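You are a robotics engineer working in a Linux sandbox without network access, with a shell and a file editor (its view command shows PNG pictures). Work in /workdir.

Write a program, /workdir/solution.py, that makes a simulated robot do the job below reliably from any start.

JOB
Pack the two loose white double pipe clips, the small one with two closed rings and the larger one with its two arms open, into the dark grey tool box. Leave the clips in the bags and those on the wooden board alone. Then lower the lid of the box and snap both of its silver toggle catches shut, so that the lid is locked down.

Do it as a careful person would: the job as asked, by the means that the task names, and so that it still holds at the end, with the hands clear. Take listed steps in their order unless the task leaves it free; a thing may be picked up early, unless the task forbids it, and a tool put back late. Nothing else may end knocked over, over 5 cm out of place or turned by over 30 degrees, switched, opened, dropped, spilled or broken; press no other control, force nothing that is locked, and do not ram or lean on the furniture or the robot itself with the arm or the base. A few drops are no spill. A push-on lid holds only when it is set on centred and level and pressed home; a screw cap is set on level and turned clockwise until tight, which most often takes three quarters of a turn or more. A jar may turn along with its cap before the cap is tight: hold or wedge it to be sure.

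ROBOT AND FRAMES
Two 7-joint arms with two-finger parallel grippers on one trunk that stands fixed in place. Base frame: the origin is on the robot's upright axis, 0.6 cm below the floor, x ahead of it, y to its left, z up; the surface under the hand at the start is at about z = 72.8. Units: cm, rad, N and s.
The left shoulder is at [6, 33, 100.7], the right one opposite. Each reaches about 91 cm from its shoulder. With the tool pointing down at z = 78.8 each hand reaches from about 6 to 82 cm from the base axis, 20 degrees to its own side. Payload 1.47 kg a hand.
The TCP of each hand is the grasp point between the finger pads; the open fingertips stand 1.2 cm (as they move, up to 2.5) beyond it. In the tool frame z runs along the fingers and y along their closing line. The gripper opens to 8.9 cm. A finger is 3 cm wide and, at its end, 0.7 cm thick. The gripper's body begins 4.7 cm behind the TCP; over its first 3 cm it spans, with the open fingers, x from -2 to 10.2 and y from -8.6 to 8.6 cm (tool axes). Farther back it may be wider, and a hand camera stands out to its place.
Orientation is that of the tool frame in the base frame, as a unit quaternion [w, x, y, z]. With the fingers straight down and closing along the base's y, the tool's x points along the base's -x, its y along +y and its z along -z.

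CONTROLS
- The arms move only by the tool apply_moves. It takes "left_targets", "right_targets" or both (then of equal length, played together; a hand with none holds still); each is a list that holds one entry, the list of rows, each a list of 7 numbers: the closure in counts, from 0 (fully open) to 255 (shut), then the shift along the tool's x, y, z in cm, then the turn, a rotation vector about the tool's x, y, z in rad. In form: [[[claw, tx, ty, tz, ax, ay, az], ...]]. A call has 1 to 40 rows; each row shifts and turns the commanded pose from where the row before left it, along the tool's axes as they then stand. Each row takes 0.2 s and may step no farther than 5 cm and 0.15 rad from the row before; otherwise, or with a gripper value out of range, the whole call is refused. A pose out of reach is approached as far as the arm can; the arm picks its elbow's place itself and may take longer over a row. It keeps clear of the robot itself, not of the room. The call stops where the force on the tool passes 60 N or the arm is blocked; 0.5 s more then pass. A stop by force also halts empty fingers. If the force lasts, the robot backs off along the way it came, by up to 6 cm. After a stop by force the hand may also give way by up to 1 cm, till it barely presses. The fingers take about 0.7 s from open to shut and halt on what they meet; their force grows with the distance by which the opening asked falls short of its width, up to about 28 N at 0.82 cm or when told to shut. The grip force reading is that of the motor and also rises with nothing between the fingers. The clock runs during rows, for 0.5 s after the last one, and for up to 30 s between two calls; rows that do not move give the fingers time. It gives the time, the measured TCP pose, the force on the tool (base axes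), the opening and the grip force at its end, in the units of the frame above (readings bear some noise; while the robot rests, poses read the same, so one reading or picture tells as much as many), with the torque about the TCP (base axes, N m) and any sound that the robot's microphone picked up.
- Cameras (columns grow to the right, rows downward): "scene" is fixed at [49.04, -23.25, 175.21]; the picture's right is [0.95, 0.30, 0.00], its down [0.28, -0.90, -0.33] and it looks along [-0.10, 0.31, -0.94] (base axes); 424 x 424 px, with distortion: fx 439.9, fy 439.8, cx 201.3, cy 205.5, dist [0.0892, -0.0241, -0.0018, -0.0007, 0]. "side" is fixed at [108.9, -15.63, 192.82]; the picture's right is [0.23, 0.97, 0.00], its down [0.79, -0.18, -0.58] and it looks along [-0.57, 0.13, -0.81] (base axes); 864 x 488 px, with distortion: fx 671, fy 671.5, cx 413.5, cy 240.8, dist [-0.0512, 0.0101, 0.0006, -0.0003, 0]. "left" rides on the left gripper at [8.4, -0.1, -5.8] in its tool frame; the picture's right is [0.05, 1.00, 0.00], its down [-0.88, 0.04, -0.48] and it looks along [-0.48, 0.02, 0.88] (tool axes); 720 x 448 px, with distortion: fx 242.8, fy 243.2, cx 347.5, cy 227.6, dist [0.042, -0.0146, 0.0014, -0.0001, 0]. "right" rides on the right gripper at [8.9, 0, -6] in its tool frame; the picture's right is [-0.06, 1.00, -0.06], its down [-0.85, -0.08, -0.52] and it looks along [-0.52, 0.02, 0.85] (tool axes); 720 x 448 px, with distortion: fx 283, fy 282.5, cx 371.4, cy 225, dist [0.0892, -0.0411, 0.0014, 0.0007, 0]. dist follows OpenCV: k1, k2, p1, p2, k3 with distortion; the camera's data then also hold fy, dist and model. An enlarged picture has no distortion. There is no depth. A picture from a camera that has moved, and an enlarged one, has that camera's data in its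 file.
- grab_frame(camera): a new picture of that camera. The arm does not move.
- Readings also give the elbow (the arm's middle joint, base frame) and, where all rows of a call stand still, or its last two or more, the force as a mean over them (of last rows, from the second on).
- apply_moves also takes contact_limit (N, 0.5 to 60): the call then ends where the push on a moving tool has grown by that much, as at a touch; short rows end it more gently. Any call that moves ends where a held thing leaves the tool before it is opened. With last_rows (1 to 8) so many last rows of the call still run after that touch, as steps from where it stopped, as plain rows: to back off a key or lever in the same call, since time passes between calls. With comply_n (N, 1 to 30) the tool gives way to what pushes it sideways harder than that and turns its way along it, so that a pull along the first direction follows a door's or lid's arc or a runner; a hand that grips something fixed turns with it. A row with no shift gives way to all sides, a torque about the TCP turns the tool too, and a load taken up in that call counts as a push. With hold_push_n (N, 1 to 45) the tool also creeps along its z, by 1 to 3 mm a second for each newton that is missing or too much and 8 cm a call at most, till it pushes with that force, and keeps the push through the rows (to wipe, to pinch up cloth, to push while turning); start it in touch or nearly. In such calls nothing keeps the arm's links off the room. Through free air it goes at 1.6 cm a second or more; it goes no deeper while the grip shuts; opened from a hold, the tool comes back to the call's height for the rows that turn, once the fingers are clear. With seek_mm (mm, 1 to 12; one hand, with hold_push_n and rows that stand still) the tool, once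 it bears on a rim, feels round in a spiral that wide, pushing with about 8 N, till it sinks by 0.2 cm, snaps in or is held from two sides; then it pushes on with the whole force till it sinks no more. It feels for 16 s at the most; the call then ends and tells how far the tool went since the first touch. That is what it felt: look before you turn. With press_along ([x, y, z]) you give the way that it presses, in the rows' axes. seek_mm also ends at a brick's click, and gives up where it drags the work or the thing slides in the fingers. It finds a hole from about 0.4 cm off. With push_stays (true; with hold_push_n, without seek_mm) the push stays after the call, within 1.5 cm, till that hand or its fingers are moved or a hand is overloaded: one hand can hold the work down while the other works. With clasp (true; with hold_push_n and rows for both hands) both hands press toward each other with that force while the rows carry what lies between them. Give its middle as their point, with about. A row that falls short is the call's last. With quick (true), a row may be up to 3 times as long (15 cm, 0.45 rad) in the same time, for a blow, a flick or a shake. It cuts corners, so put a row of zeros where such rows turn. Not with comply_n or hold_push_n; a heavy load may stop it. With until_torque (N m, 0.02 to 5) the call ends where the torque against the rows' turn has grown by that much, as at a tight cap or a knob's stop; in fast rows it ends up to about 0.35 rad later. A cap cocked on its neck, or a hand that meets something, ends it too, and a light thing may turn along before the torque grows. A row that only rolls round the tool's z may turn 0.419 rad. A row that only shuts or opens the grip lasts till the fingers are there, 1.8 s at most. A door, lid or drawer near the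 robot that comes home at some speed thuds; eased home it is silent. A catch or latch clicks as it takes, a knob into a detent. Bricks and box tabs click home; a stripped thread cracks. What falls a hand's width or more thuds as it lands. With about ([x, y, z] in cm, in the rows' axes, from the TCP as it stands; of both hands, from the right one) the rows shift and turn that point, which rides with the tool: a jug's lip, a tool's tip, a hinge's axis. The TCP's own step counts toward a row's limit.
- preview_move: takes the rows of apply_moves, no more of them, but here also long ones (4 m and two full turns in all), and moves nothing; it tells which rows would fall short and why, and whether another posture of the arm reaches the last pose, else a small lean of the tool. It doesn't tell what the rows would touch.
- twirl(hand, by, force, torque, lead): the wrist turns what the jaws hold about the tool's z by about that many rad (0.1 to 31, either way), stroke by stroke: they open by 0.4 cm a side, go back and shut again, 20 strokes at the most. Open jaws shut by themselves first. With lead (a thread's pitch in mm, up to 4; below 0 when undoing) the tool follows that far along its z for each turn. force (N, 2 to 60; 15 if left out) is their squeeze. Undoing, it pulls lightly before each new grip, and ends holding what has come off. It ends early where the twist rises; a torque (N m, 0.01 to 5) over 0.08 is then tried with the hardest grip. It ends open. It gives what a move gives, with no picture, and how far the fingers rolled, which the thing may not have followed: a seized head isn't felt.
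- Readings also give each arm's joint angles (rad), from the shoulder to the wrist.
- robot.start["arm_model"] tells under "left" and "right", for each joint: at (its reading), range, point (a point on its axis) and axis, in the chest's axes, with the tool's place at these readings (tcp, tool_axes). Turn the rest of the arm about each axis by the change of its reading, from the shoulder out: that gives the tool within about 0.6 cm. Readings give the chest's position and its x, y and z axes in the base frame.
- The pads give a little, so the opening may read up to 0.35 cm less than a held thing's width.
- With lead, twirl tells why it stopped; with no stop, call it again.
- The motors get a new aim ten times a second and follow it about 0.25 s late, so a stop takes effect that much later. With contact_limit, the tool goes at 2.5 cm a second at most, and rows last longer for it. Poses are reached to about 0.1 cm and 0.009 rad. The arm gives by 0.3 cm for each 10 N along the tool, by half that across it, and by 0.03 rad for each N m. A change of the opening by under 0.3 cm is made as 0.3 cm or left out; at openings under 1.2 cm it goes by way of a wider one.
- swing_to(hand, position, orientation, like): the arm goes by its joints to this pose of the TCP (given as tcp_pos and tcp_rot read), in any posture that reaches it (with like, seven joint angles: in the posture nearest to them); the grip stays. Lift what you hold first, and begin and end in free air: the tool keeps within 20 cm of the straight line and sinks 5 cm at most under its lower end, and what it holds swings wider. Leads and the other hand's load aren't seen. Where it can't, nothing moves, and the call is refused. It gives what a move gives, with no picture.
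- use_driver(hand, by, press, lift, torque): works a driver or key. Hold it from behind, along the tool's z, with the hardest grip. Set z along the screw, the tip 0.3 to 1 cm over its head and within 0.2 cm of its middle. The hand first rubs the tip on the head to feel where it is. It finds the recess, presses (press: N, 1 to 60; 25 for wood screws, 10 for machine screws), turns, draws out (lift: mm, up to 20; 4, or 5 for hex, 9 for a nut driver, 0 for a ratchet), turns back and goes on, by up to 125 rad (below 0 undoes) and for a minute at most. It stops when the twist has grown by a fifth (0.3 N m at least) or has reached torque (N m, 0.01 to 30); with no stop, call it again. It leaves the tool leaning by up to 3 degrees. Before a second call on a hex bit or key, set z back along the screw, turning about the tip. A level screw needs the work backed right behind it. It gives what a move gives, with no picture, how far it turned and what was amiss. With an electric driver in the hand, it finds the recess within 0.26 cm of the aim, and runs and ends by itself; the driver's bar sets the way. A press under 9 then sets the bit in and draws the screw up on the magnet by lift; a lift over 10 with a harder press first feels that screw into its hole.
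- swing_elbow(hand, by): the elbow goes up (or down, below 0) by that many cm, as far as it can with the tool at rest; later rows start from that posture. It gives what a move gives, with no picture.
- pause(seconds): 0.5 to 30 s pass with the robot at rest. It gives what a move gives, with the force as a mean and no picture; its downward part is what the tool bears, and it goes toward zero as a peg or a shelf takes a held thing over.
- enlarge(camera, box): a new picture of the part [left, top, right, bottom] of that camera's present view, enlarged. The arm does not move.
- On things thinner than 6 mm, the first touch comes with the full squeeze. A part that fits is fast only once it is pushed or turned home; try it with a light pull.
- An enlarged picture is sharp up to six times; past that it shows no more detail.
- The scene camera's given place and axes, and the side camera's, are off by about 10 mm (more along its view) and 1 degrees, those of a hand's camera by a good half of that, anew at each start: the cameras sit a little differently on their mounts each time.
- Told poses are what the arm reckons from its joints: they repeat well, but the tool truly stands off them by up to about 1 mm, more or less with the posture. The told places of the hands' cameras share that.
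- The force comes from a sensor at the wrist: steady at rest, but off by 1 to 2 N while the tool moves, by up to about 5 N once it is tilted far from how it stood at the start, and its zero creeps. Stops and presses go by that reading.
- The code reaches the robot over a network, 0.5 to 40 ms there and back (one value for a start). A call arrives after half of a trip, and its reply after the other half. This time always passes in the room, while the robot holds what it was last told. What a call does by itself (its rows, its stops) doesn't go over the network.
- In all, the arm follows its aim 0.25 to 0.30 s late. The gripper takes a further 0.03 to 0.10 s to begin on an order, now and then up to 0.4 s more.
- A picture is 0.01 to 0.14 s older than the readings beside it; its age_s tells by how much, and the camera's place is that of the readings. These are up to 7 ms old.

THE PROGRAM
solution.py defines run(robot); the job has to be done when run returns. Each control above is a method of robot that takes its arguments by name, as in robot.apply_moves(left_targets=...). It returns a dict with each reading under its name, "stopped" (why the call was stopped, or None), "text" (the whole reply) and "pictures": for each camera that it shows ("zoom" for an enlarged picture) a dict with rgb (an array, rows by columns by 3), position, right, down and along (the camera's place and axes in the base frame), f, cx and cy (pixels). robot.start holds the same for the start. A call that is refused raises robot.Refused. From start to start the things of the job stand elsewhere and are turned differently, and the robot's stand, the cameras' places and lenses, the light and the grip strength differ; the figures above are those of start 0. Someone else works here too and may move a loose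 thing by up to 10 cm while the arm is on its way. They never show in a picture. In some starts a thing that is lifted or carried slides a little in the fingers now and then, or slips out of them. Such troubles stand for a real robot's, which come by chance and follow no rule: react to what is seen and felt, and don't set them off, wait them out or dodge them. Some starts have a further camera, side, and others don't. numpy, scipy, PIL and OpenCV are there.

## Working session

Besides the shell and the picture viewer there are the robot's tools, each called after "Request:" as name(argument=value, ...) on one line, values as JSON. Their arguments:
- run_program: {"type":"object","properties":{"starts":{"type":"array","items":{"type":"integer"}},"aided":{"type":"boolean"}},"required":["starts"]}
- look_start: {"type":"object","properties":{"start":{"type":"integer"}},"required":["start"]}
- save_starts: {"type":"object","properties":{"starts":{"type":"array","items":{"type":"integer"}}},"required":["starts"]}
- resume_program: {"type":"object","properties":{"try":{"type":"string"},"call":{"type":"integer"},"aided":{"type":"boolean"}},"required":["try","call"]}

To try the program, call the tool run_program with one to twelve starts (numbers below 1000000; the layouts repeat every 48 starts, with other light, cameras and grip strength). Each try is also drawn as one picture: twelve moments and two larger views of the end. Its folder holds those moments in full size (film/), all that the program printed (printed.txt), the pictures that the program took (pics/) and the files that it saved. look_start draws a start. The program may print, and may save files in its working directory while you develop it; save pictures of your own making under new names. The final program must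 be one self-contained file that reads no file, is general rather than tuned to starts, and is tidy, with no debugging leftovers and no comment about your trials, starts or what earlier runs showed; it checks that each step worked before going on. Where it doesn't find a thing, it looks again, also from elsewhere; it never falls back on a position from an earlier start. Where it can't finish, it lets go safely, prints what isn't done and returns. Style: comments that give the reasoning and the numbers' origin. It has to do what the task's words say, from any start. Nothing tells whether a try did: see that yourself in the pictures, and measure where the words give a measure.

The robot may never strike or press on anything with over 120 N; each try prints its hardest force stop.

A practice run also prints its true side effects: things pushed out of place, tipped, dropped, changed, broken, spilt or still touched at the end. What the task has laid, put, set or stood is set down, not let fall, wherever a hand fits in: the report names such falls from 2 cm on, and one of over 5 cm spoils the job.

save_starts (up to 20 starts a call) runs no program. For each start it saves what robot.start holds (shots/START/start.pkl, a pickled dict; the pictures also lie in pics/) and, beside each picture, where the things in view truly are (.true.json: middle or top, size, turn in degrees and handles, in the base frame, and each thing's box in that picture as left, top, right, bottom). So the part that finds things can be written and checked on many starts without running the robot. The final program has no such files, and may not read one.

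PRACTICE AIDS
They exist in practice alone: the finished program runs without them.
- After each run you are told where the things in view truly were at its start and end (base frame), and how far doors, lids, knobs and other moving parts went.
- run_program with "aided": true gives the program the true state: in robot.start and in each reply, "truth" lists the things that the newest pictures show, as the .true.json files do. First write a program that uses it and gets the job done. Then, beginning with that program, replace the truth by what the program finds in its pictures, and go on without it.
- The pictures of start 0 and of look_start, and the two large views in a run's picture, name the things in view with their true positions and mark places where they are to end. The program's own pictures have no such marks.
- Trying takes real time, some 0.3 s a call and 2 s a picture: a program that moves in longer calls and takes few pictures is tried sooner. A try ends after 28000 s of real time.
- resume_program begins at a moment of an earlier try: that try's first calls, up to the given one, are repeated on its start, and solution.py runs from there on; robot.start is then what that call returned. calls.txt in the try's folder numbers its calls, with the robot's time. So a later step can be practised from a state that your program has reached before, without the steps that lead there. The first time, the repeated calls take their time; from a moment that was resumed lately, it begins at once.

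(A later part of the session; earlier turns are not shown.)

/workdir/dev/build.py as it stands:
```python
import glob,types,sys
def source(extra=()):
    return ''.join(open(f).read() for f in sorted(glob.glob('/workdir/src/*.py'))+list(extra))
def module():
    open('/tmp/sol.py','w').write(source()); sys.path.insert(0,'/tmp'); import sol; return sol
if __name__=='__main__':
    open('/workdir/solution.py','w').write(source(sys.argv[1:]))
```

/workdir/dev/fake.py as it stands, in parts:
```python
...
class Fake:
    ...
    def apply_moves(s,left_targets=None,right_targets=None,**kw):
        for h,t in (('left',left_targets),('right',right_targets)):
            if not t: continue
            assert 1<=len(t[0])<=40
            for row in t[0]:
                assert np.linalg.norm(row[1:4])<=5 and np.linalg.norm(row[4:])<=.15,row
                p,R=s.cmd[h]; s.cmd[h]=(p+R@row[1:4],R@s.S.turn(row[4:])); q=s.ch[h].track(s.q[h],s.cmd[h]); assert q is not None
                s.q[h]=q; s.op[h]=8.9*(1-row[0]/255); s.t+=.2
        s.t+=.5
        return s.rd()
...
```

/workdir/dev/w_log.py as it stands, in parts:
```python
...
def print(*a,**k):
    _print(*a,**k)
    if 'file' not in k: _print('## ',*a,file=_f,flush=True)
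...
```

```bash
cd /workdir && sed -n 271,520p src/60_job.py
```

```text
            arm.move(line(arm.pose, above))
            raise Setback("the clip did not come down where it should")
        arm.move(line(arm.pose, shifted(arm.pose, UP * 0.1)))
        arm.grip(arm.grasp.opening - 0.4)
        arm.grasp = None
        clear = shifted(arm.pose, UP * 2)
        arm.move(line(arm.pose, clear, step=0.7) + line(clear, above))
        arm.grip(FULL_OPENING)

    def carry_to_box(self, arm):
        """Bring the held clip above a spot of the box's floor. Returns the spot and the pose that lays it there."""
        for _ in range(3):
            plans = self.set_down_plans(arm, arm.grasp)
            plan = next(((spot, leg.path[-1]) for spot, above, leg in plans if self.go(arm, above, [leg])), None)
            if plan and self.box_has_stayed():
                return plan
            if plan is None:
                self.inspect_box()
        raise Setback("the box is out of reach")

    def pack(self, kind):
        arm = next((arm for arm in self.arms if arm.grasp), None)
        if arm:
            self.inspect_box()    # the last attempt failed with the clip still in hand
        else:
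            clip, view = self.find_clip(kind)
            if not self.box.covers(clip.middle):
                arm = self.pick(clip, view)
            elif kind not in self.settled:
                self.settled.add(kind)    # it has fallen in; if the hand gets at it, it is laid down properly
                arm = self.pick(clip, view)
        if arm:
            spot, pose = self.carry_to_box(arm)
            self.lost_at[kind] = spot
            self.lay_down(arm, pose)
            self.settled.add(kind)
            clip = match_clips(self.picture(arm, spot, 9), kind, spot, 4, True, ATTITUDES)[0]
            if clip.score < CLIP_POSSIBLE or not self.box.covers(clip.middle):
                raise Setback(f"the {kind} clip is not seen in the box")
        self.packed[kind] = (clip.middle - self.box.foot) @ self.box.axes

    # ---- the lid

    def lid_plans(self):
        """Ways to begin lowering the lid: an arm, its holds, and the end at which the other hand takes over, if so.

        Where the open lid's end is too far off to clamp, one hand brings it forward and keeps hold of it until the
        other has it: let go half way, the lid falls.
        """
        def possible(arm, holds):
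            return [hold for hold in holds if arm.can_do(hold.begin, hold.legs)]

        box, arms = self.box, self.nearest_arms(self.box.foot)[::-1]    # the farther arm has more room for its wrist
        for arm in arms:
            yield arm, possible(arm, lid_clamps(box, (-1, 1))), None
        for angle, arm in itertools.product((0.95, 1.15, 1.35, 0.8, 1.5), arms):
            own_end = np.sign(arm.chain.shoulder[1] * box.lid_axes[1, 0])
            clamps = possible(arm, lid_clamps(box.with_lid(angle), [own_end]))
            for pinch in possible(arm.other, lid_pinches(box, -own_end, angle)) if clamps else []:
                taken = arm.other.swept(pinch.begin, pinch.reach + pinch.swing, only_last=True)
                if any(arm.can_do(clamp.begin, clamp.reach, taken) for clamp in clamps):
                    yield arm.other, [pinch], own_end

    def approach_lid(self, arm, holds):
        """Go to the beginning of the first of the holds that the arm can get to, and return that, or None."""
        if holds:
            self.park(arm.other)
        return next((hold for hold in holds if self.go(arm, hold.begin, hold.legs)), None)

    def take_lid(self, arm, hold):
        arm.grip(hold.opening)
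        try:
            arm.move(poses_of(hold.reach), contact_limit=8)
            if abs(arm.grip(0) - hold.width) > min(0.9, 0.8 * hold.width):
                raise Setback("the lid was not gripped")
        except Setback:
            arm.grip(hold.opening)
            arm.move(line(arm.pose, hold.begin, step=1.5))
            raise
        self.on_lid[arm] = hold

    def swing_lid(self, arm):
        hold = self.on_lid[arm]
        arm.move(poses_of(hold.swing), contact_limit=30)
        self.box = self.box.with_lid(hold.end)

    def leave_lid(self, arm):
        """Let go as planned. The last pull is brisk, so that the light box has no time to follow the finger."""
        *legs, last = self.on_lid.pop(arm).release
        arm.grip(legs[0].opening)
        arm.follow(poses_of(legs), [leg.opening for leg in legs for _ in leg.path], contact_limit=20)
        arm.move(line(arm.pose, last.path[-1], step=8.0), quick=True)

    def put_lid_back(self, arm):
        """Give up a hold on the lid where it was taken, so that the lid neither falls nor catches the fingers."""
        hold = self.on_lid.pop(arm)
        path = poses_of(hold.reach)[-1:] + poses_of(hold.swing)
        arm.follow(line(arm.pose, *path[nearest(path, arm.pose)::-1]), contact_limit=30)
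        self.box = self.box.with_lid(hold.start)
        arm.grip(hold.opening)
        arm.follow(line(arm.pose, backed(arm.pose, 7), step=1.0))

    def lower_lid(self):
        self.inspect_box()
        if self.box.lid < LID_DOWN:
            return
        for arm, holds, other_end in self.lid_plans():
            hold = self.approach_lid(arm, holds)
            if hold:
                break
        else:
            raise Setback("the lid is out of reach")
        if not self.box_has_stayed():
            raise Setback("the box may have been moved")
        self.take_lid(arm, hold)
        self.swing_lid(arm)
        if other_end:
            self.inspect_box()    # a pull at one end may have turned the box
            arm = arm.other
            hold = self.approach_lid(arm, lid_clamps(self.box, [other_end]))
            if hold is None:
                raise Setback("the second hand found no way to the lid")
            self.take_lid(arm, hold)
            self.leave_lid(arm.other)
            self.park(arm.other)
            self.swing_lid(arm)
        self.leave_lid(arm)

    # ---- the catches

    def approach_catch(self, side):
        """Bring one hand before the catch and the other above the lid. Returns the first, its leg, and the other's aim."""
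        box, tried = self.box, []
        for (begin, sweep), arm in itertools.product(lever_sweeps(box, side), self.nearest_arms(box.pivot(side))):
            if tried.count(arm) < 16 and arm.can_do(begin, [sweep]):
                tried.append(arm)
                holder, taken = arm.other, arm.swept(begin, [sweep])
                presses = (press for press in lid_presses(box, side, holder.chain.shoulder)
                           if holder.can_do(press[0], press[1:], taken))
                presses = list(itertools.islice(presses, 4))
                if presses:
                    self.park(holder)
                    for hand in self.arms:
                        if hand.asked > 0:
                            hand.grip(0)
                    if self.go(arm, begin, [sweep]):
                        for above, down in presses:
                            if self.go(holder, above, [down]) and arm.accepts(sweep.path):
                                return arm, sweep, down.path[-1]
        raise Setback("a catch is out of reach")

    def snap(self, side):
        """Hold the lid down, lift the catch's lever and push it on, a little at a time, until it clicks."""
        self.inspect_box()
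        if self.box.lid > LID_DOWN:
            raise Setback("the lid has not come down")
        arm, sweep, on_lid = self.approach_catch(side)
        holder, above, back = arm.other, arm.other.pose, self.box.back
        try:
            higher = holder.feel(on_lid, -UP, 99, 1.0, 8)
            if higher is None or higher > 0.8:
                raise Setback("the lid does not sit on the box")
            self.box = self.box.with_lid(0)
            holder.bear_down(45)
            arm.heard = ""
            path = sweep.path
            for _ in range(3):    # a stop while the lever is still well out is a passing snag
                if not arm.follow(path, contact_limit=20) or arm.is_at(path[-1], 2.0):
                    break
                path = line(arm.pose, *path[nearest(path, arm.pose):])
            # Arm and holder give by some mm for each step, so the push ends by its force or by the true travel.
            for _ in range(30):
                off = arm.measured[0] - sweep.path[-1][0]
                if "click" in arm.heard or not -1.5 < off @ back < 2.5 or -arm.force @ back > 48:
                    break
                arm.follow(line(arm.pose, shifted(arm.pose, 0.25 * back - 0.5 * (off - off @ back * back))))
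            if "click" in arm.heard:
                self.latched.add(side)
            arm.ease_off(shifted(sweep.path[-1], -3.5 * back))
        finally:
            holder.ease_off(above)
        if side not in self.latched:
            raise Setback("a catch did not click")

    # ---- the whole

    def regroup(self):
        """After a setback, leave the lid and open the hands that have no clip."""
        for arm in reversed(list(self.on_lid)):
            self.put_lid_back(arm)
        for arm in self.arms:
            if arm.grasp and arm.grip(0) < EMPTY:
                print(f"The {arm.grasp.kind} clip has slipped from the fingers.")
                self.lost_at[arm.grasp.kind], arm.grasp = arm.pose[0], None
            if not arm.grasp and arm.asked < FULL_OPENING:
                self.park(arm)
                arm.grip(FULL_OPENING)

    def give_up(self):
        """Lay a clip that is still in hand back where it was taken, and get the hands clear."""
        self.regroup()
        for arm in self.arms:
            if arm.grasp and self.go(arm, shifted(arm.grasp.holding, UP * (self.box.height + 4))):
                self.lay_down(arm, arm.grasp.holding)
        self.clear_hands()

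    def clear_hands(self):
        for arm in sorted(self.arms, key=lambda arm: -arm.pose[0][2]):
            self.park(arm)

    def attempt(self, tries, step, *arguments):
        """Do the step, beginning it anew after a setback. Returns whether it worked."""
        for number in range(tries):
            try:
                if number:
                    self.regroup()
                step(*arguments)
                return True
            except (Setback, self.robot.Refused) as trouble:
                print(f"Setback: {trouble}.")
        return False


def run(robot):
    job = Job(robot)
    steps = [("find the tool box", 2, job.survey),
             ("pack the small clip", 7, job.pack, "small"),
             ("pack the large clip", 7, job.pack, "large"),
             ("lower the lid", 5, job.lower_lid),
             ("snap the first catch shut", 4, job.snap, 1),
             ("snap the second catch shut", 4, job.snap, -1),
             ("take the hands away", 2, job.clear_hands)]
    while steps and job.attempt(*steps[0][1:]):
        steps.pop(0)
    if steps:
        if job.box:
            job.attempt(2, job.give_up)
        print("Not done: " + "; ".join(step[0] for step in steps) + ".")
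    else:
        print("Both clips are in the box, the lid is down and both catches have clicked shut.")
```

```bash
cd /workdir && python3 - <<'E'
import re
p='dev/fake.py'; s=open(p).read()
s=s.replace("assert np.linalg.norm(row[1:4])<=5 and np.linalg.norm(row[4:])<=.15,row","k=3 if kw.get('quick') else 1; assert np.linalg.norm(row[1:4])<=5*k and np.linalg.norm(row[4:])<=.15*k,row")
open(p,'w').write(s)
E
time timeout 550 python3 dev/e_plan.py -k $(seq 0 35) 1000 2>&1 | tail -45
```

```text
0 [52. 15.] 7 r-clamp(-1.0,0.0,-1.0) l(0.6,-0.0)h0.28,0.1,0.0 r(0.6,-0.2)h0.28,0.1,0.0 T110 cpu3
1 [55. 16.] 2 r-clamp(-1.0,0.0,-1.0) l(0.6,-0.0)h0.28,0.1,0.2 r(0.5,-0.3)h0.28,0.1,0.2 T111 cpu6
2 [56. 15.] 8 l-clamp(1.0,0.0,1.0) l(0.6,0.0)h0.28,0.1,0.0 r(0.6,0.0)h0.28,0.1,0.5 T101 cpu2
3 [47.  5.] 4 r-clamp(-1.0,0.0,-1.0) l(0.5,0.0)h0.28,0.1,0.0 r(0.6,-0.2)h0.28,0.1,0.0 T105 cpu4
4 [49. 13.] -5 r-clamp(-1.0,0.0,-1.0) l(0.6,0.0)h0.28,0.1,0.0 r(0.4,-0.3)h0.28,0.1,0.2 T103 cpu6
5 [52. 18.] -3 r-clamp(-1.0,0.0,-1.0) r(0.6,0.0)h0.28,0.1,0.0 r(0.6,-0.4)h0.28,0.1,0.0 T112 cpu3
6 [59. 11.] 15 l-clamp(1.0,0.0,1.0) l(0.6,0.0)h0.28,0.1,0.2 r(0.6,0.0)h0.28,0.1,0.0 T105 cpu4
7 [50. -6.] 156 l-clamp(-1.0,0.0,-1.0) r(0.5,0.7)h0.28,0.1,0.0 r(0.5,0.0)h0.28,0.1,0.0 T99 cpu1
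8 [59. 20.] 11 r-pinch(-1.0,0.6,1.0,0.95) l-clamp(1.0,0.0,1.0) r(0.6,0.0)h0.28,0.1,0.2 r(0.5,0.0)h0.28,0.0,0.5 T121 cpu5
9 [58.  0.] -6 r-clamp(-1.0,0.0,-1.0) r(0.6,0.0)h0.28,0.1,0.2 r(0.6,0.0)h0.28,0.1,0.0 T96 cpu2
10 [52.  9.] -2 r-clamp(-1.0,0.0,-1.0) r(0.6,-0.0)h0.28,0.1,0.0 r(0.5,-0.0)h0.28,0.0,0.5 T100 cpu4
11 [55. 15.] 3 r-clamp(-1.0,0.0,-1.0) l(0.6,0.0)h0.28,0.1,0.2 r(0.5,0.0)h0.28,0.0,0.5 T110 cpu5
12 [58. 12.] -3 r-clamp(-1.0,0.0,-1.0) r(0.6,0.0)h0.28,0.1,0.2 r(0.5,0.0)h0.28,-0.1,0.2 T107 cpu4
13 [58.  6.] -3 r-clamp(-1.0,0.0,-1.0) r(0.6,-0.0)h0.28,0.1,0.2 r(0.6,-0.0)h0.28,0.1,0.2 T89 cpu1
14 [60.  8.] 12 l-clamp(1.0,0.0,1.0) r(0.6,0.0)h0.28,0.1,0.2 r(0.6,0.0)h0.28,0.1,0.0 T115 cpu7
15 [51. -1.] -1 l-clamp(1.0,0.0,1.0) l(0.6,0.0)h0.28,0.1,0.0 r(0.6,0.0)h0.28,0.1,0.0 T101 cpu2
16 [60. 16.] 7 r-pinch(-1.0,0.7,1.0,0.95) l-clamp(1.0,0.0,1.0) l(0.6,0.0)h0.28,0.1,0.2 r(0.6,0.0)h0.28,0.1,0.0 T124 cpu3
17 [62.  3.] -4 r-clamp(-1.0,0.0,-1.0) r(0.6,0.0)h0.28,0.1,0.2 l(0.6,0.0)h0.28,0.1,0.5 T90 cpu1
18 [60.  1.] 9 l-clamp(1.0,0.0,1.0) l(0.6,0.0)h0.28,0.1,0.0 l(0.6,0.0)h0.28,0.1,0.2 T97 cpu3
19 [49. 28.] 10 r-clamp(-1.0,0.0,-1.0) r(0.6,0.0)h0.28,0.1,0.0 r(0.4,-0.7)h0.28,0.1,0.0 T95 cpu1
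20 [53. 13.] 6 r-clamp(-1.0,0.0,-1.0) l(0.6,0.0)h0.28,0.1,0.0 r(0.5,0.0)h0.28,0.1,0.0 T112 cpu3
21 [55. 16.] 6 r-pinch(-1.0,0.6,1.0,0.95) l-clamp(1.0,0.0,1.0) r(0.6,0.0)h0.28,0.1,0.2 r(0.5,-0.3)h0.28,0.1,0.2 T120 cpu8
22 [58. 12.] 6 r-pinch(-1.0,0.8,1.0,0.95) l-clamp(1.0,0.0,1.0) r(0.6,0.0)h0.28,0.1,0.2 r(0.5,0.0)h0.28,0.1,0.2 T126 cpu4
23 [50. 13.] -0 r-clamp(-1.0,0.0,-1.0) l(0.6,0.0)h0.28,0.1,0.0 r(0.4,-0.5)h0.28,0.1,0.0 T102 cpu8
24 [55. 12.] -2 r-clamp(-1.0,0.0,-1.0) l(0.6,0.0)h0.28,0.1,0.0 r(0.6,-0.2)h0.28,0.1,0.0 T107 cpu4
25 [53. 15.] -7 r-clamp(-1.0,0.0,-1.0) r(0.6,0.0)h0.28,0.1,0.0 r(0.5,-0.3)h0.28,0.1,0.5 T108 cpu6
26 [51. -1.] 12 l-clamp(1.0,0.0,1.0) l(0.5,0.0)h0.28,0.1,0.2 l(0.6,0.0)h0.28,0.1,0.0 T102 cpu2
27 [53. 37.] 14 l-pinch(1.0,0.6,1.0,0.95) r-clamp(-1.0,0.0,-1.0) r(0.6,-0.0)h0.28,0.1,0.0 r(0.4,-0.5)h0.28,0.1,0.2 T126 cpu3
28 [53. 14.] 2 r-clamp(-1.0,0.0,-1.0) l(0.6,0.0)h0.28,0.1,0.0 r(0.5,-0.3)h0.28,0.1,0.2 T110 cpu8
29 [53. 21.] 7 r-pinch(-1.0,0.6,1.0,0.95) l-clamp(1.0,0.0,1.0) l(0.6,0.0)h0.28,0.1,0.2 r(0.6,-0.4)h0.28,0.1,0.5 T121 cpu5
30 [60.  8.] 1 l-pinch(1.0,0.8,1.0,0.95) r-clamp(-1.0,0.0,-1.0) l(0.6,0.0)h0.28,0.1,0.2 r(0.6,0.0)h0.28,0.0,0.5 T112 cpu3
31 [61.  2.] -5 r-clamp(-1.0,0.0,-1.0) r(0.6,0.0)h0.28,0.1,0.2 r(0.6,0.0)h0.28,0.1,0.0 T96 cpu3
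32 [62. 10.] 6 l-clamp(1.0,0.0,1.0) r(0.6,0.0)h0.28,0.1,0.2 r(0.6,0.0)h0.28,0.1,0.0 T101 cpu3
33 [56. 14.] 6 l-clamp(1.0,0.0,1.0) l(0.6,0.0)h0.28,0.1,0.0 r(0.6,0.0)h0.28,0.1,0.2 T102 cpu2
34 [50.  2.] 176 l-clamp(-1.0,0.0,-1.0) l(0.0,0.0)h0.20,0.1,0.5 r(0.4,0.7)h0.28,0.1,0.0 T94 cpu2
35 [66. 12.] 1 r-pinch(-1.0,0.6,1.0,0.95) l-clamp(1.0,0.0,1.0) l(0.6,0.0)h0.28,0.1,0.2 r(0.6,0.0)h0.28,0.1,0.5 T117 cpu5
1000 [53.  8.] -12 r-clamp(-1.0,0.0,-1.0) r(0.6,0.0)h0.28,0.1,0.0 r(0.5,0.3)h0.28,0.0,0.2 T126 cpu7
real	1m13.219s
user	2m20.522s
sys	0m1.256s
```

```bash
cd /workdir && python3 dev/build.py dev/w_log.py dev/p_fault.py && cat dev/lg.sh
```

```text
#!/bin/bash
# usage: lg.sh run from-pattern n
awk "/$2/{f=1} f" /workdir/runs/$1/log.txt | grep -v "picture\|approach_catch/grip\|raise_elbow" | sed "${4:-s/ [SL]=[^ ]*//g}" | sed 's/  */ /g; s/\[ /[/g; s/the force on the tool changed by/F/' | cut -c1-170 | head -$3
```

Request:
run_program(starts=[4810,4831,4828,4801,4808,4833], aided=true)

```text
start 4810: the program ran to its end; ended at 332 s after 212 calls; force stops 0; side effects: none; picture: runs/025_start4810/film.png
truly, at the start (base frame, cm): small double pipe clip middle [47.7, -27.6, 80.1], turned -129.0 degrees; tool box top [52.4, 8.9, 79.8], turned -92.0 degrees; large double pipe clip middle [35.0, -41.5, 80.1], turned 99.0 degrees; tool box lid middle [71.6, 8.4, 103.8], turned to 105.0 degrees (shut 0.0, open 105.0); left tool box catch middle [38.0, 21.6, 90.3], turned to 80.0 degrees (shut 0.0, open 80.0); right tool box catch middle [37.3, -2.9, 90.3], turned to 80.0 degrees (shut 0.0, open 80.0)
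truly, at the end (base frame, cm): small double pipe clip middle [49.6, -3.1, 80.5], turned 121.0 degrees; tool box top [51.8, 7.6, 79.8], turned -90.0 degrees; large double pipe clip middle [49.2, 7.8, 80.6], turned 150.0 degrees; tool box lid middle [51.3, 7.6, 97.9], turned to -0.0 degrees (shut 0.0, open 105.0); left tool box catch middle [39.5, 19.9, 93.4], turned to 0.0 degrees (shut 0.0, open 80.0); right tool box catch middle [39.5, -4.6, 93.4], turned to 0.0 degrees (shut 0.0, open 80.0)
truly, parts that move: tool box lid turns from 0 (shut) to 105 (open) degrees: 105 at the start, -0 to 105 on the way, -0 at the end; left tool box catch turns from 0 (shut) to 80 (open) degrees: 80 at the start, 0 to 80 on the way, 0 at the end; right tool box catch turns from 0 (shut) to 80 (open) degrees: 80 at the start, 0 to 80 on the way, 0 at the end; small clip jaw turns from -5 (shut) to 20 (open) degrees: -5 at the start, -5 to -5 on the way, -5 at the end; small loose clip right lid turns from 0 (shut) to 150 (open) degrees: -0 at the start, -0 to -0 on the way, -0 at the end; small loose clip left lid turns from 0 (shut) to 150 (open) degrees: -0 at the start, -0 to -0 on the way, -0 at the end; large loose clip right lid turns from 0 (shut) to 150 (open) degrees: 70 at the start, 69.8 to 70 on the way, 69.8 at the end; large clip jaw turns from -5 (shut) to 20 (open) degrees: -5 at the start, -5 to -5 on the way, -5 at the end
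Setback: the small clip is no longer where it was.
Setback: the clip did not come down where it should.
The large clip has slipped from the fingers.
Setback: the box may have been moved.
Both clips are in the box, the lid is down and both catches have clicked shut.

start 4831: the program ran to its end; ended at 437 s after 383 calls; force stops 0; side effects: clip15 was dropped, not set down; picture: runs/025_start4831/film.png
truly, at the start (base frame, cm): small double pipe clip middle [49.1, -39.6, 70.9], turned -164.0 degrees; tool box top [60.9, 2.4, 70.6], turned -95.0 degrees; large double pipe clip middle [56.2, -34.2, 71.0], turned 153.0 degrees; tool box lid middle [76.5, 1.0, 90.3], turned to 105.0 degrees (shut 0.0, open 105.0); left tool box catch middle [49.8, 13.4, 79.4], turned to 80.0 degrees (shut 0.0, open 80.0); right tool box catch middle [48.0, -6.4, 79.4], turned to 80.0 degrees (shut 0.0, open 80.0)
truly, at the end (base frame, cm): small double pipe clip middle [17.8, -8.5, 5.3], turned -25.0 degrees; tool box top [60.9, 2.4, 70.6], turned -95.0 degrees; large double pipe clip middle [56.2, -34.2, 71.0], turned 153.0 degrees; tool box lid middle [76.5, 1.0, 90.3], turned to 105.0 degrees (shut 0.0, open 105.0); left tool box catch middle [49.8, 13.4, 79.4], turned to 80.0 degrees (shut 0.0, open 80.0); right tool box catch middle [48.0, -6.4, 79.4], turned to 80.0 degrees (shut 0.0, open 80.0)
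truly, parts that move: tool box lid turns from 0 (shut) to 105 (open) degrees: 105 at the start, 105 to 105 on the way, 105 at the end; left tool box catch turns from 0 (shut) to 80 (open) degrees: 80 at the start, 80 to 80 on the way, 80 at the end; right tool box catch turns from 0 (shut) to 80 (open) degrees: 80 at the start, 80 to 80 on the way, 80 at the end; small clip jaw turns from -5 (shut) to 20 (open) degrees: -5 at the start, -5 to -5 on the way, -5 at the end; small loose clip right lid turns from 0 (shut) to 150 (open) degrees: -0 at the start, -0 to -0 on the way, -0 at the end; small loose clip left lid turns from 0 (shut) to 150 (open) degrees: -0 at the start, -0 to -0 on the way, -0 at the end; small clip jaw turns from -5 (shut) to 20 (open) degrees: -5 at the start, -5 to -5 on the way, -5 at the end; large loose clip right lid turns from 0 (shut) to 150 (open) degrees: 70 at the start, 70 to 70 on the way, 70 at the end
Setback: the clip did not come down where it should.
The small clip has slipped from the fingers.
Setback: the small clip was not found.
Setback: the small clip was not found.
Setback: the small clip was not found.
Setback: the small clip was not found.
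Setback: the small clip was not found.
Setback: the small clip was not found.
Not done: pack the small clip; pack the large clip; lower the lid; snap the first catch shut; snap the second catch shut; take the hands away.

start 4828: the program ran to its end; ended at 332 s after 199 calls; force stops 0; side effects: none; picture: runs/025_start4828/film.png
truly, at the start (base frame, cm): small double pipe clip middle [39.3, -36.3, 82.0], turned -89.0 degrees; tool box top [52.8, 13.5, 81.7], turned -88.0 degrees; large double pipe clip middle [40.7, -23.6, 82.0], turned 95.0 degrees; tool box lid middle [72.4, 14.0, 106.1], turned to 105.0 degrees (shut 0.0, open 105.0); left tool box catch middle [37.4, 25.6, 92.3], turned to 80.0 degrees (shut 0.0, open 80.0); right tool box catch middle [38.1, 0.5, 92.3], turned to 80.0 degrees (shut 0.0, open 80.0)
truly, at the end (base frame, cm): small double pipe clip middle [50.6, 2.8, 82.4], turned 121.0 degrees; tool box top [52.8, 13.5, 81.7], turned -88.0 degrees; large double pipe clip middle [49.8, 24.7, 82.5], turned 152.0 degrees; tool box lid middle [52.3, 13.5, 100.0], turned to -0.0 degrees (shut 0.0, open 105.0); left tool box catch middle [39.8, 25.7, 95.4], turned to 0.0 degrees (shut 0.0, open 80.0); right tool box catch middle [40.7, 0.5, 95.4], turned to 0.0 degrees (shut 0.0, open 80.0)
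truly, parts that move: tool box lid turns from 0 (shut) to 105 (open) degrees: 105 at the start, -0 to 105 on the way, -0 at the end; left tool box catch turns from 0 (shut) to 80 (open) degrees: 80 at the start, -0 to 80 on the way, 0 at the end; right tool box catch turns from 0 (shut) to 80 (open) degrees: 80 at the start, -0 to 80 on the way, 0 at the end; small clip jaw turns from -5 (shut) to 20 (open) degrees: -5 at the start, -5 to -5 on the way, -5 at the end; small loose clip right lid turns from 0 (shut) to 150 (open) degrees: -0 at the start, -0 to -0 on the way, -0 at the end; small loose clip left lid turns from 0 (shut) to 150 (open) degrees: -0 at the start, -0 to -0 on the way, -0 at the end; small clip jaw turns from -5 (shut) to 20 (open) degrees: -5 at the start, -5 to -5 on the way, -5 at the end; large loose clip left lid turns from 0 (shut) to 150 (open) degrees: 97 at the start, 96.9 to 97 on the way, 96.9 at the end
Setback: the large clip is no longer where it was.
Setback: the clip did not come down where it should.
The large clip has slipped from the fingers.
Both clips are in the box, the lid is down and both catches have clicked shut.

start 4801: the program ran to its end; ended at 341 s after 210 calls; force stops 0; side effects: none; picture: runs/025_start4801/film.png
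truly, at the start (base frame, cm): small double pipe clip middle [58.1, -25.4, 80.4], turned -50.0 degrees; tool box top [55.1, 15.7, 80.0], turned -88.0 degrees; large double pipe clip middle [53.2, -12.4, 80.4], turned -107.0 degrees; tool box lid middle [74.6, 16.4, 103.6], turned to 105.0 degrees (shut 0.0, open 105.0); left tool box catch middle [39.6, 28.0, 89.7], turned to 80.0 degrees (shut 0.0, open 80.0); right tool box catch middle [40.5, 2.5, 89.7], turned to 80.0 degrees (shut 0.0, open 80.0)
truly, at the end (base frame, cm): small double pipe clip middle [53.0, 4.3, 80.8], turned 122.0 degrees; tool box top [55.1, 15.6, 80.0], turned -88.0 degrees; large double pipe clip middle [58.1, 13.2, 80.9], turned -118.0 degrees; tool box lid middle [54.6, 15.6, 96.8], turned to -0.0 degrees (shut 0.0, open 105.0); left tool box catch middle [41.9, 27.9, 92.7], turned to 0.0 degrees (shut 0.0, open 80.0); right tool box catch middle [42.8, 2.3, 92.7], turned to 0.0 degrees (shut 0.0, open 80.0)
truly, parts that move: tool box lid turns from 0 (shut) to 105 (open) degrees: 105 at the start, -0 to 105 on the way, -0 at the end; left tool box catch turns from 0 (shut) to 80 (open) degrees: 80 at the start, 0 to 80 on the way, 0 at the end; right tool box catch turns from 0 (shut) to 80 (open) degrees: 80 at the start, 0 to 80 on the way, 0 at the end; small clip jaw turns from -5 (shut) to 20 (open) degrees: -5 at the start, -5 to -5 on the way, -5 at the end; small loose clip left lid turns from 0 (shut) to 150 (open) degrees: -0 at the start, -0 to -0 on the way, -0 at the end; small loose clip right lid turns from 0 (shut) to 150 (open) degrees: -0 at the start, -0 to -0 on the way, -0 at the end; small clip jaw turns from -5 (shut) to 20 (open) degrees: -5 at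 the start, -5 to -5 on the way, -5 at the end; large loose clip right lid turns from 0 (shut) to 150 (open) degrees: 70 at the start, 70 to 70 on the way, 70 at the end
Setback: the clip did not come down where it should.
The small clip has slipped from the fingers.
Setback: the large clip is no longer where it was.
Setback: the box may have been moved.
Both clips are in the box, the lid is down and both catches have clicked shut.

start 4808: the program ran to its end; ended at 181 s after 152 calls; force stops 0; side effects: clip15 on the floor; picture: runs/025_start4808/film.png
truly, at the start (base frame, cm): small double pipe clip middle [53.0, -19.8, 81.0], turned 68.0 degrees; tool box top [59.4, 19.8, 80.6], turned -79.0 degrees; large double pipe clip middle [60.1, -8.8, 81.0], turned 15.0 degrees; tool box lid middle [78.2, 23.3, 103.9], turned to 105.0 degrees (shut 0.0, open 105.0); left tool box catch middle [42.7, 29.3, 90.3], turned to 80.0 degrees (shut 0.0, open 80.0); right tool box catch middle [47.3, 4.8, 90.3], turned to 80.0 degrees (shut 0.0, open 80.0)
truly, at the end (base frame, cm): small double pipe clip middle [108.0, -47.2, 1.1], turned -79.0 degrees; tool box top [59.4, 19.8, 80.6], turned -79.0 degrees; large double pipe clip middle [61.3, -6.4, 81.0], turned 30.0 degrees; tool box lid middle [78.2, 23.3, 103.9], turned to 105.0 degrees (shut 0.0, open 105.0); left tool box catch middle [42.7, 29.3, 90.3], turned to 80.0 degrees (shut 0.0, open 80.0); right tool box catch middle [47.3, 4.8, 90.3], turned to 80.0 degrees (shut 0.0, open 80.0)
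truly, parts that move: tool box lid turns from 0 (shut) to 105 (open) degrees: 105 at the start, 105 to 105 on the way, 105 at the end; left tool box catch turns from 0 (shut) to 80 (open) degrees: 80 at the start, 80 to 80 on the way, 80 at the end; right tool box catch turns from 0 (shut) to 80 (open) degrees: 80 at the start, 80 to 80 on the way, 80 at the end; small loose clip left lid turns from 0 (shut) to 150 (open) degrees: -0 at the start, -0 to -0 on the way, -0 at the end; small clip jaw turns from -5 (shut) to 20 (open) degrees: -5 at the start, -5 to -5 on the way, -5 at the end; small loose clip right lid turns from 0 (shut) to 150 (open) degrees: -0 at the start, -0 to -0 on the way, -0 at the end; small clip jaw turns from -5 (shut) to 20 (open) degrees: -5 at the start, -5 to -5 on the way, -5 at the end; large loose clip left lid turns from 0 (shut) to 150 (open) degrees: 97 at the start, 96.8 to 97 on the way, 96.8 at the end
Setback: the small clip is no longer where it was.
Setback: the clip did not come down where it should.
The small clip has slipped from the fingers.
Setback: the small clip is out of reach.
Setback: the small clip is out of reach.
Setback: the small clip is out of reach.
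Setback: the small clip is out of reach.
Setback: the small clip is out of reach.
Not done: pack the small clip; pack the large clip; lower the lid; snap the first catch shut; snap the second catch shut; take the hands away.

start 4833: the program ran to its end; ended at 421 s after 255 calls; force stops 0; side effects: none; picture: runs/025_start4833/film.png
truly, at the start (base frame, cm): small double pipe clip middle [56.4, -14.3, 72.6], turned -113.0 degrees; tool box top [55.5, 13.9, 72.3], turned -84.0 degrees; large double pipe clip middle [49.6, -18.9, 72.6], turned 115.0 degrees; tool box lid middle [72.6, 15.7, 94.0], turned to 105.0 degrees (shut 0.0, open 105.0); left tool box catch middle [41.3, 23.2, 82.0], turned to 80.0 degrees (shut 0.0, open 80.0); right tool box catch middle [43.6, 1.7, 82.0], turned to 80.0 degrees (shut 0.0, open 80.0)
truly, at the end (base frame, cm): small double pipe clip middle [56.4, 1.9, 73.0], turned 63.0 degrees; tool box top [58.2, 13.5, 72.3], turned -89.0 degrees; large double pipe clip middle [58.3, 13.6, 73.0], turned -88.0 degrees; tool box lid middle [57.7, 13.5, 89.0], turned to -0.0 degrees (shut 0.0, open 105.0); left tool box catch middle [47.1, 24.1, 84.8], turned to 0.0 degrees (shut 0.0, open 80.0); right tool box catch middle [47.6, 2.4, 84.8], turned to 0.0 degrees (shut 0.0, open 80.0)
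truly, parts that move: tool box lid turns from 0 (shut) to 105 (open) degrees: 105 at the start, -0 to 105 on the way, -0 at the end; left tool box catch turns from 0 (shut) to 80 (open) degrees: 80 at the start, 0 to 80 on the way, 0 at the end; right tool box catch turns from 0 (shut) to 80 (open) degrees: 80 at the start, 0 to 80 on the way, 0 at the end; large clip jaw turns from -5 (shut) to 20 (open) degrees: -5 at the start, -5 to -5 on the way, -5 at the end; large clip jaw turns from -5 (shut) to 20 (open) degrees: -5 at the start, -5 to -5 on the way, -5 at the end; large loose clip right lid turns from 0 (shut) to 150 (open) degrees: 70 at the start, 70 to 70 on the way, 70 at the end; large loose clip left lid turns from 0 (shut) to 150 (open) degrees: 97 at the start, 97 to 97 on the way, 97 at the end; small loose clip right lid turns from 0 (shut) to 150 (open) degrees: -0 at the start, -0 to -0 on the way, -0 at the end
Setback: the small clip is no longer where it was.
Setback: the clip did not come down where it should.
The small clip has slipped from the fingers.
Setback: the box may have been moved.
Setback: a catch did not click.
Both clips are in the box, the lid is down and both catches have clicked shut.
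```

```bash
cd /workdir && for r in 025_start4831 025_start4808; do echo == $r; grep -n "FAULT" runs/$r/log.txt; grep -B9 -A6 "FAULT dropped" runs/$r/log.txt | sed 's/  */ /g' | cut -c1-210; done
```

```text
== 025_start4831
2:FAULTS {'slip': np.str_('small'), 'when': np.str_('lift'), 'clip': np.str_('large'), 'box': np.str_('lid')}
36:FAULT dropped
27 t40 pack/pick/feel R 29 [ 47.54 -40.56 72.62] F [ 0.5 -0.1 0.4] op 4.45 STOP:the force on the tool changed by 
 > feel 0.6 (0.0s)
28 t41 pack/pick R 1 [ 47.53 -40.44 72.94] F [0.1 0.1 0. ] op 4.45 
29 t43 pack/pick/grip R 1 [ 47.55 -40.42 72.96] F [0.3 0. 0.3] op 2.68 S=49.1,-39.7,70.9,-164.0,0
 > calibrate 70.26651340022485 (3.0s)
 > learn_table [ 60.84 2.41 354.83 35.44 11.52 104.76] z70.27 sup 0.00 (3.1s)
30 t48 pack/pick R 6 [ 47.52 -40.66 87.55] F [ 0. -0.2 0.1] op 2.68 S=49.1,-39.9,85.5,-164.0,0
31 t49 carry/drop/grip R 1 [ 47.52 -40.66 87.54] F [ 0.1 0.1 -0.2] op 4.36 HEARD:thud S=16.5,-29.9,11.6,-1.0,60
32 t50 carry/drop/grip R 1 [ 47.52 -40.66 87.54] F [ 0.2 -0.1 -0.2] op 0.0 HEARD:thud S=17.8,-8.5,5.3,-25.0,180
FAULT dropped
34 t53 pack/carry/carry_to_box R 11 [60.03 -7.53 88.91] F [ 0. 0.5 -0.3] op 0.0 
35 carry_to_box/box_has_stayed/picture left 
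36 carry_to_box/box_has_stayed/picture right 
 > refit_box [ 60.87 2.41 354.64 35.44 11.53 104.56] z70.27 sup 0.80 (0.1s)
37 t55 pack/lay_down/feel R 4 [60.01 -7.5 80.05] F [0. 0. 0.2] op 0.0 
38 t61 pack/lay_down/feel R 37 [59.89 -7.43 73.07] F [0.1 0.1 0.6] op 0.0 STOP:the force on the tool changed by 
== 025_start4808
2:FAULTS {'slip': np.str_('small'), 'when': np.str_('carry'), 'clip': np.str_('small'), 'box': np.str_('lid')}
20:FAULT clip
54:FAULT dropped
 > feel 0.01 (0.0s)
44 t59 pack/pick R 1 [ 51.84 -21.61 82.92] F [ 0.1 0.3 -0.1] op 4.77 
45 t60 pack/pick/grip R 1 [ 51.86 -21.6 82.92] F [0. 0. 0.2] op 3.07 S=53.0,-19.7,81.0,70.0,0
 > calibrate 80.26215720517118 (4.6s)
 > learn_table [ 59.5 19.93 10.52 44.42 12.89 105. ] z80.26 sup 0.00 (4.7s)
46 t66 pack/pick R 7 [ 51.84 -21.67 99.21] F [ 0. 0.1 -0.2] op 3.07 S=52.9,-19.8,97.3,70.0,0
48 t68 carry/carry_to_box R 3 [ 55.07 -10.95 99.65] F [0. 0. 0.3] op 3.07 S=55.4,-8.5,98.0,91.0,8
49 t69 carry_to_box/drop/grip R 1 [ 55.07 -11.03 99.67] F [0.1 0. 0.1] op 4.77 HEARD:thud S=45.8,-23.5,83.5,50.0,124 L=61.3,-6.4,81.0,30.0,0
50 t70 carry_to_box/drop/grip R 1 [ 55.06 -11.03 99.67] F [ 0. -0.1 0. ] op 0.0 HEARD:thud, thud, thud, thud S=74.9,-71.1,9.6,64.0,90
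FAULT dropped
51 t72 carry/carry_to_box R 6 [ 60.17 6.95 100.17] F [ 0.2 -0.1 0.6] op 0.0 S=108.0,-47.2,1.1,-79.0,0
52 carry_to_box/box_has_stayed/picture left 
53 carry_to_box/box_has_stayed/picture right 
 > refit_box [ 59.47 19.9 10.66 44.41 12.87 104.49] z80.26 sup 0.86 (0.1s)
54 t73 pack/lay_down/feel R 5 [60.16 6.82 89.94] F [-0.2 0.2 0.4] op 0.0 
55 t80 pack/lay_down/feel R 37 [60.19 6.84 83.08] F [-0.3 0. 0.9] op 0.0 STOP:the force on the tool changed by 
```

```bash
cd /workdir && dev/lg.sh 025_start4833 'take_lid' 70
```

```text
145 t224 lower_lid/take_lid/grip L 1 [69.73 40.19 99.31] F [-0.2 -0.6 -0.4] op 8.87 
146 t227 lower_lid/take_lid L 3 [70.27 34.35 99.33] F [-0.3 -0.4 -0.4] op 8.87 
147 t228 lower_lid/take_lid/grip L 1 [70.34 34.44 99.31] F [1. 2.8 0.8] op 5.64 B=55.4,13.8,-84.0,0 lid=104.9
148 t239 lower_lid/swing_lid L 23 [49.18 32.1 91.24] F [-1. 0.9 -1.6] op 5.64 B=55.4,13.7,-84.0,0 lid=13.6
149 t240 lower_lid/leave_lid/grip L 1 [49.18 32.02 91.18] F [0. -0.9 -4.1] op 6.17 lid=12.6
150 t244 lower_lid/leave_lid L 14 [48.6 31.03 90.34] F [-1. -1.6 -4.3] op 8.87 B=55.4,13.8,-84.0,0 lid=4.9
151 t244 lower_lid/leave_lid L 1 [47.8 34.84 91.79] F [0.2 -0.2 0. ] op 8.87 HEARD:click lid=-0.0
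153 t247 snap/inspect_box/aim L 7 [40.03 31.56 116.99] F [0.3 -0.2 -0.3] op 8.87 
155 t249 snap/inspect_box/aim R 9 [40.19 -9.39 115.43] F [-0.2 0.3 0. ] op 8.87 
 > refit_box [55.39 13.77 5.68 38.57 12.84 0.01] z71.94 sup 0.90 (0.1s)
159 t252 approach_catch/park/aim R 9 [33.65 -39.59 119.71] F [-0.1 0. 0.2] op 8.87 
163 t257 approach_catch/park/aim L 3 [35.66 40.44 117.27] F [0. -0.1 -0.3] op 0.0 
165 t265 snap/approach_catch L 32 [35.22 0.92 85.22] F [0.4 0.2 -0.2] op 0.0 
167 t269 snap/approach_catch R 15 [61.51 3.42 96.81] F [-0.2 0.5 0.1] op 0.0 
 > approach_catch z [0. 0.64 -0.76] holder [0.28 0.13 0.54] z [0. 0. -1.] (1.5s)
169 t274 snap/feel R 23 [61.42 3.5 92.88] F [-0.1 0. 0.6] op 0.0 STOP:F 
 > feel 0.01 (0.0s)
170 t276 snap/bear_down R 5 [61.41 3.51 92.87] F [-4.5 -5.4 37.1] op 0.0 
171 t283 snap L 27 [42.44 1.45 87.28] F [-11.9 1.2 -1.3] op 0.0 B=55.6,13.9,-84.0,0 cr=3.2
172 t284 snap L 1 [42.48 1.45 87.3 ] F [-12.5 -1.7 -4.3] op 0.0 cr=3.0
173 t284 snap L 1 [42.63 1.48 87.31] F [-14.4 -2.5 -3.5] op 0.0 B=55.7,13.9,-84.0,0 cr=2.9
174 t285 snap L 1 [42.75 1.52 87.33] F [-16.5 -2.9 -5.7] op 0.0 B=55.8,13.9,-84.0,0 cr=2.7
175 t286 snap L 1 [43. 1.56 87.39] F [-16.9 -4. -6.2] op 0.0 HEARD:click B=55.9,13.9,-84.0,0 cr=0.4
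176 t287 snap/ease_off L 2 [40.54 1.83 87.77] F [0.2 0.4 -0.3] op 0.0 B=55.8,14.1,-85.0,0 cr=0.0
177 t288 snap/ease_off L 1 [39.57 1.31 87.46] F [0.3 0.3 -0.4] op 0.0 
178 t289 snap/ease_off R 2 [61.23 3.36 92.95] F [0.2 0.3 -0.1] op 0.0 B=55.5,13.9,-86.0,0
179 t291 snap/ease_off R 2 [61.49 3.42 96.66] F [-0.2 0.1 0.1] op 0.0 
181 t299 snap/inspect_box/aim L 34 [39.3 31.56 117.01] F [-0.1 -0.2 -0.2] op 0.0 
182 t300 snap/inspect_box/grip L 1 [39.29 31.58 117.01] F [0.1 -0.1 -0.3] op 8.87 
184 t302 snap/inspect_box/aim R 9 [39.88 -9.49 115.68] F [0.3 0.1 0.3] op 0.0 
185 t304 snap/inspect_box/grip R 1 [39.89 -9.5 115.77] F [-0.2 0. 0. ] op 8.87 
 > refit_box [55.58 13.88 4.14 38.59 12.85 0.03] z71.94 sup 0.91 (0.1s)
189 t306 approach_catch/park/aim L 3 [35.67 40.54 117.24] F [0.2 -0.1 -0.5] op 8.87 
193 t318 snap/approach_catch R 38 [33.34 22.99 85.06] F [0. 0.2 -0.2] op 0.0 
195 t321 snap/approach_catch L 9 [58.6 25.41 97.24] F [0.1 0.1 -0.1] op 0.0 
 > approach_catch z [0. 0.64 -0.76] holder [-0.29 0.1 0.55] z [0.1 0.44 -0.89] (0.6s)
197 t324 snap/feel L 23 [58.71 25.14 93.6 ] F [0.1 0.2 -0.2] op 0.0 STOP:the arm was blocked (arm near th 
 > feel 0.32 (0.0s)
198 t325 snap/bear_down L 5 [58.73 25.15 93.28] F [0.1 0.2 -0.1] op 0.0 STOP:the arm was blocked (arm near th 
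199 t332 snap R 26 [41.25 23.78 87.25] F [-2. 1.8 -0.3] op 0.0 B=56.1,13.9,-87.0,0 cl=3.5
200 t333 snap R 1 [41.41 23.77 87.27] F [-2.9 1.5 -0.3] op 0.0 B=56.3,13.8,-87.0,0
201 t334 snap R 1 [41.84 23.62 87.29] F [-1.8 1.2 0. ] op 0.0 B=56.6,13.6,-88.0,0
202 t335 snap R 1 [42.1 23.74 87.39] F [-2.3 1.5 -1.8] op 0.0 B=56.8,13.7,-88.0,0 cl=3.4
203 t335 snap R 1 [42.37 23.8 87.36] F [-2. 1.8 -2.9] op 0.0 B=57.0,13.6,-88.0,0
204 t336 snap R 1 [42.57 23.8 87.53] F [-3.2 1.3 -8.5] op 0.0 B=57.1,13.6,-88.0,0 cl=3.3 B=57.1,13.6,-88.0,1
205 t337 snap R 1 [42.78 23.82 87.47] F [-3.5 1.8 -8.2] op 0.0 B=57.3,13.6,-89.0,0
206 t338 snap R 1 [43.14 23.76 87.4 ] F [-2.4 1.6 -8.7] op 0.0 B=57.7,13.4,-89.0,0
207 t338 snap R 1 [43.34 23.84 87.43] F [-2.9 1.8 -8.6] op 0.0 B=57.8,13.5,-89.0,0
208 t339 snap R 1 [43.57 23.82 87.5 ] F [-3.4 1.7 -8.5] op 0.0 B=57.9,13.4,-89.0,0 B=58.0,13.4,-89.0,0
209 t340 snap R 1 [43.83 23.79 87.43] F [-3.4 1.4 -8.7] op 0.0 B=58.2,13.3,-90.0,0
210 t341 snap R 1 [44.04 23.88 87.48] F [-3.4 1.5 -8.9] op 0.0 B=58.3,13.4,-90.0,0
211 t342 snap/ease_off R 4 [37.98 23.39 87.68] F [0. -0.1 -0.5] op 0.0 B=58.4,13.3,-90.0,0 cl=3.9
212 t344 snap/ease_off L 2 [58.68 25.35 97.2 ] F [-0.1 0.2 -0.2] op 0.0 
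## Setback: a catch did not click.
214 t346 regroup/park/aim L 10 [35.45 40.53 117.21] F [0.1 -0.1 -0.2] op 0.0 
216 t349 regroup/grip L 1 [35.55 40.5 117.18] F [0.1 0.1 -0.4] op 8.87 
218 t355 regroup/park/aim R 27 [33.18 -39.53 119.52] F [-0.1 0.5 -0.4] op 0.0 
219 t356 regroup/park/aim R 1 [33.83 -39.42 119.61] F [-0.4 0. -0.5] op 0.0 
220 t357 regroup/grip R 1 [33.75 -39.41 119.59] F [-0.4 0.1 -0.4] op 8.87 
222 t359 snap/inspect_box/aim L 3 [39.88 31.76 117.21] F [-0.1 0. -0.1] op 8.87 
224 t361 snap/inspect_box/aim R 10 [40.24 -9.21 115.52] F [-0.1 0.2 -0.5] op 8.87 
 > refit_box [58.31 13.32 0.05 38.59 12.84 -0.01] z71.94 sup 0.94 (0.1s)
228 t363 approach_catch/park/aim L 3 [36.03 40.5 117.24] F [-0.3 0.1 -0.3] op 8.87 
232 t372 snap/approach_catch R 25 [37.18 24.17 85.46] F [0.1 0.7 -0.4] op 0.0 
234 t381 snap/approach_catch R 28 [36.98 23.74 85.25] F [0.2 0.6 -0.5] op 0.0 
236 t385 snap/approach_catch L 13 [53.9 24.88 97.4 ] F [0.1 0.1 -0.1] op 0.0 
 > approach_catch z [0.23 0.64 -0.73] holder [-0.3 -0.12 0.55] z [0.37 0.25 -0.89] (4.0s)
238 t389 snap/feel L 24 [53.79 25.05 93.27] F [-0.4 0.1 0.5] op 0.0 STOP:F 
 > feel -0.0 (0.0s)
239 t391 snap/bear_down L 5 [54.07 25.1 93.27] F [-11.6 -2.2 42.9] op 0.0 B=58.6,13.4,-90.0,0
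```

```bash
cd /workdir && grep -h "blocked" runs/*/calls.txt | cut -c1-260 | tail -8; echo; grep -c "blocked" runs/0{17,18,19,2}*/log.txt | grep -v ":0"; echo; grep -h "STOP:" runs/0{17,18,19,2}*/log.txt | sed 's/.*STOP://' | cut -c1-32 | sort | uniq -c; sed -n 195,200p runs/025_start4833/calls.txt | cut -c1-400; ls runs/025_start4833/film
```

```text
runs/025_start4833/log.txt:2

      2 the arm was blocked (arm near th
    179 the force on the tool changed by
195 320.8 s apply_moves
196 320.8 s preview_move
197 324.0 s apply_moves
198 325.0 s apply_moves
199 332.3 s apply_moves
200 333.1 s apply_moves
00_0s.png
01_23s.png
02_49s.png
03_72s.png
04_96s.png
05_121s.png
06_159s.png
07_198s.png
08_252s.png
09_299s.png
10_375s.png
11_421s.png
```

```bash
cd /workdir && cat > dev/p_dbg.py <<'E'

def run(robot):
    s=robot.start
    print(s['stopped']); print(s['text'][:1500])
    import pickle; pickle.dump({k:v for k,v in s.items() if k!='pictures'},open('st.pkl','wb'))
    for c in ('scene','side'):
        try: robot.grab_frame(camera=c)
        except robot.Refused: pass
E
python3 dev/build.py dev/p_dbg.py
```

```text
(no output)
```

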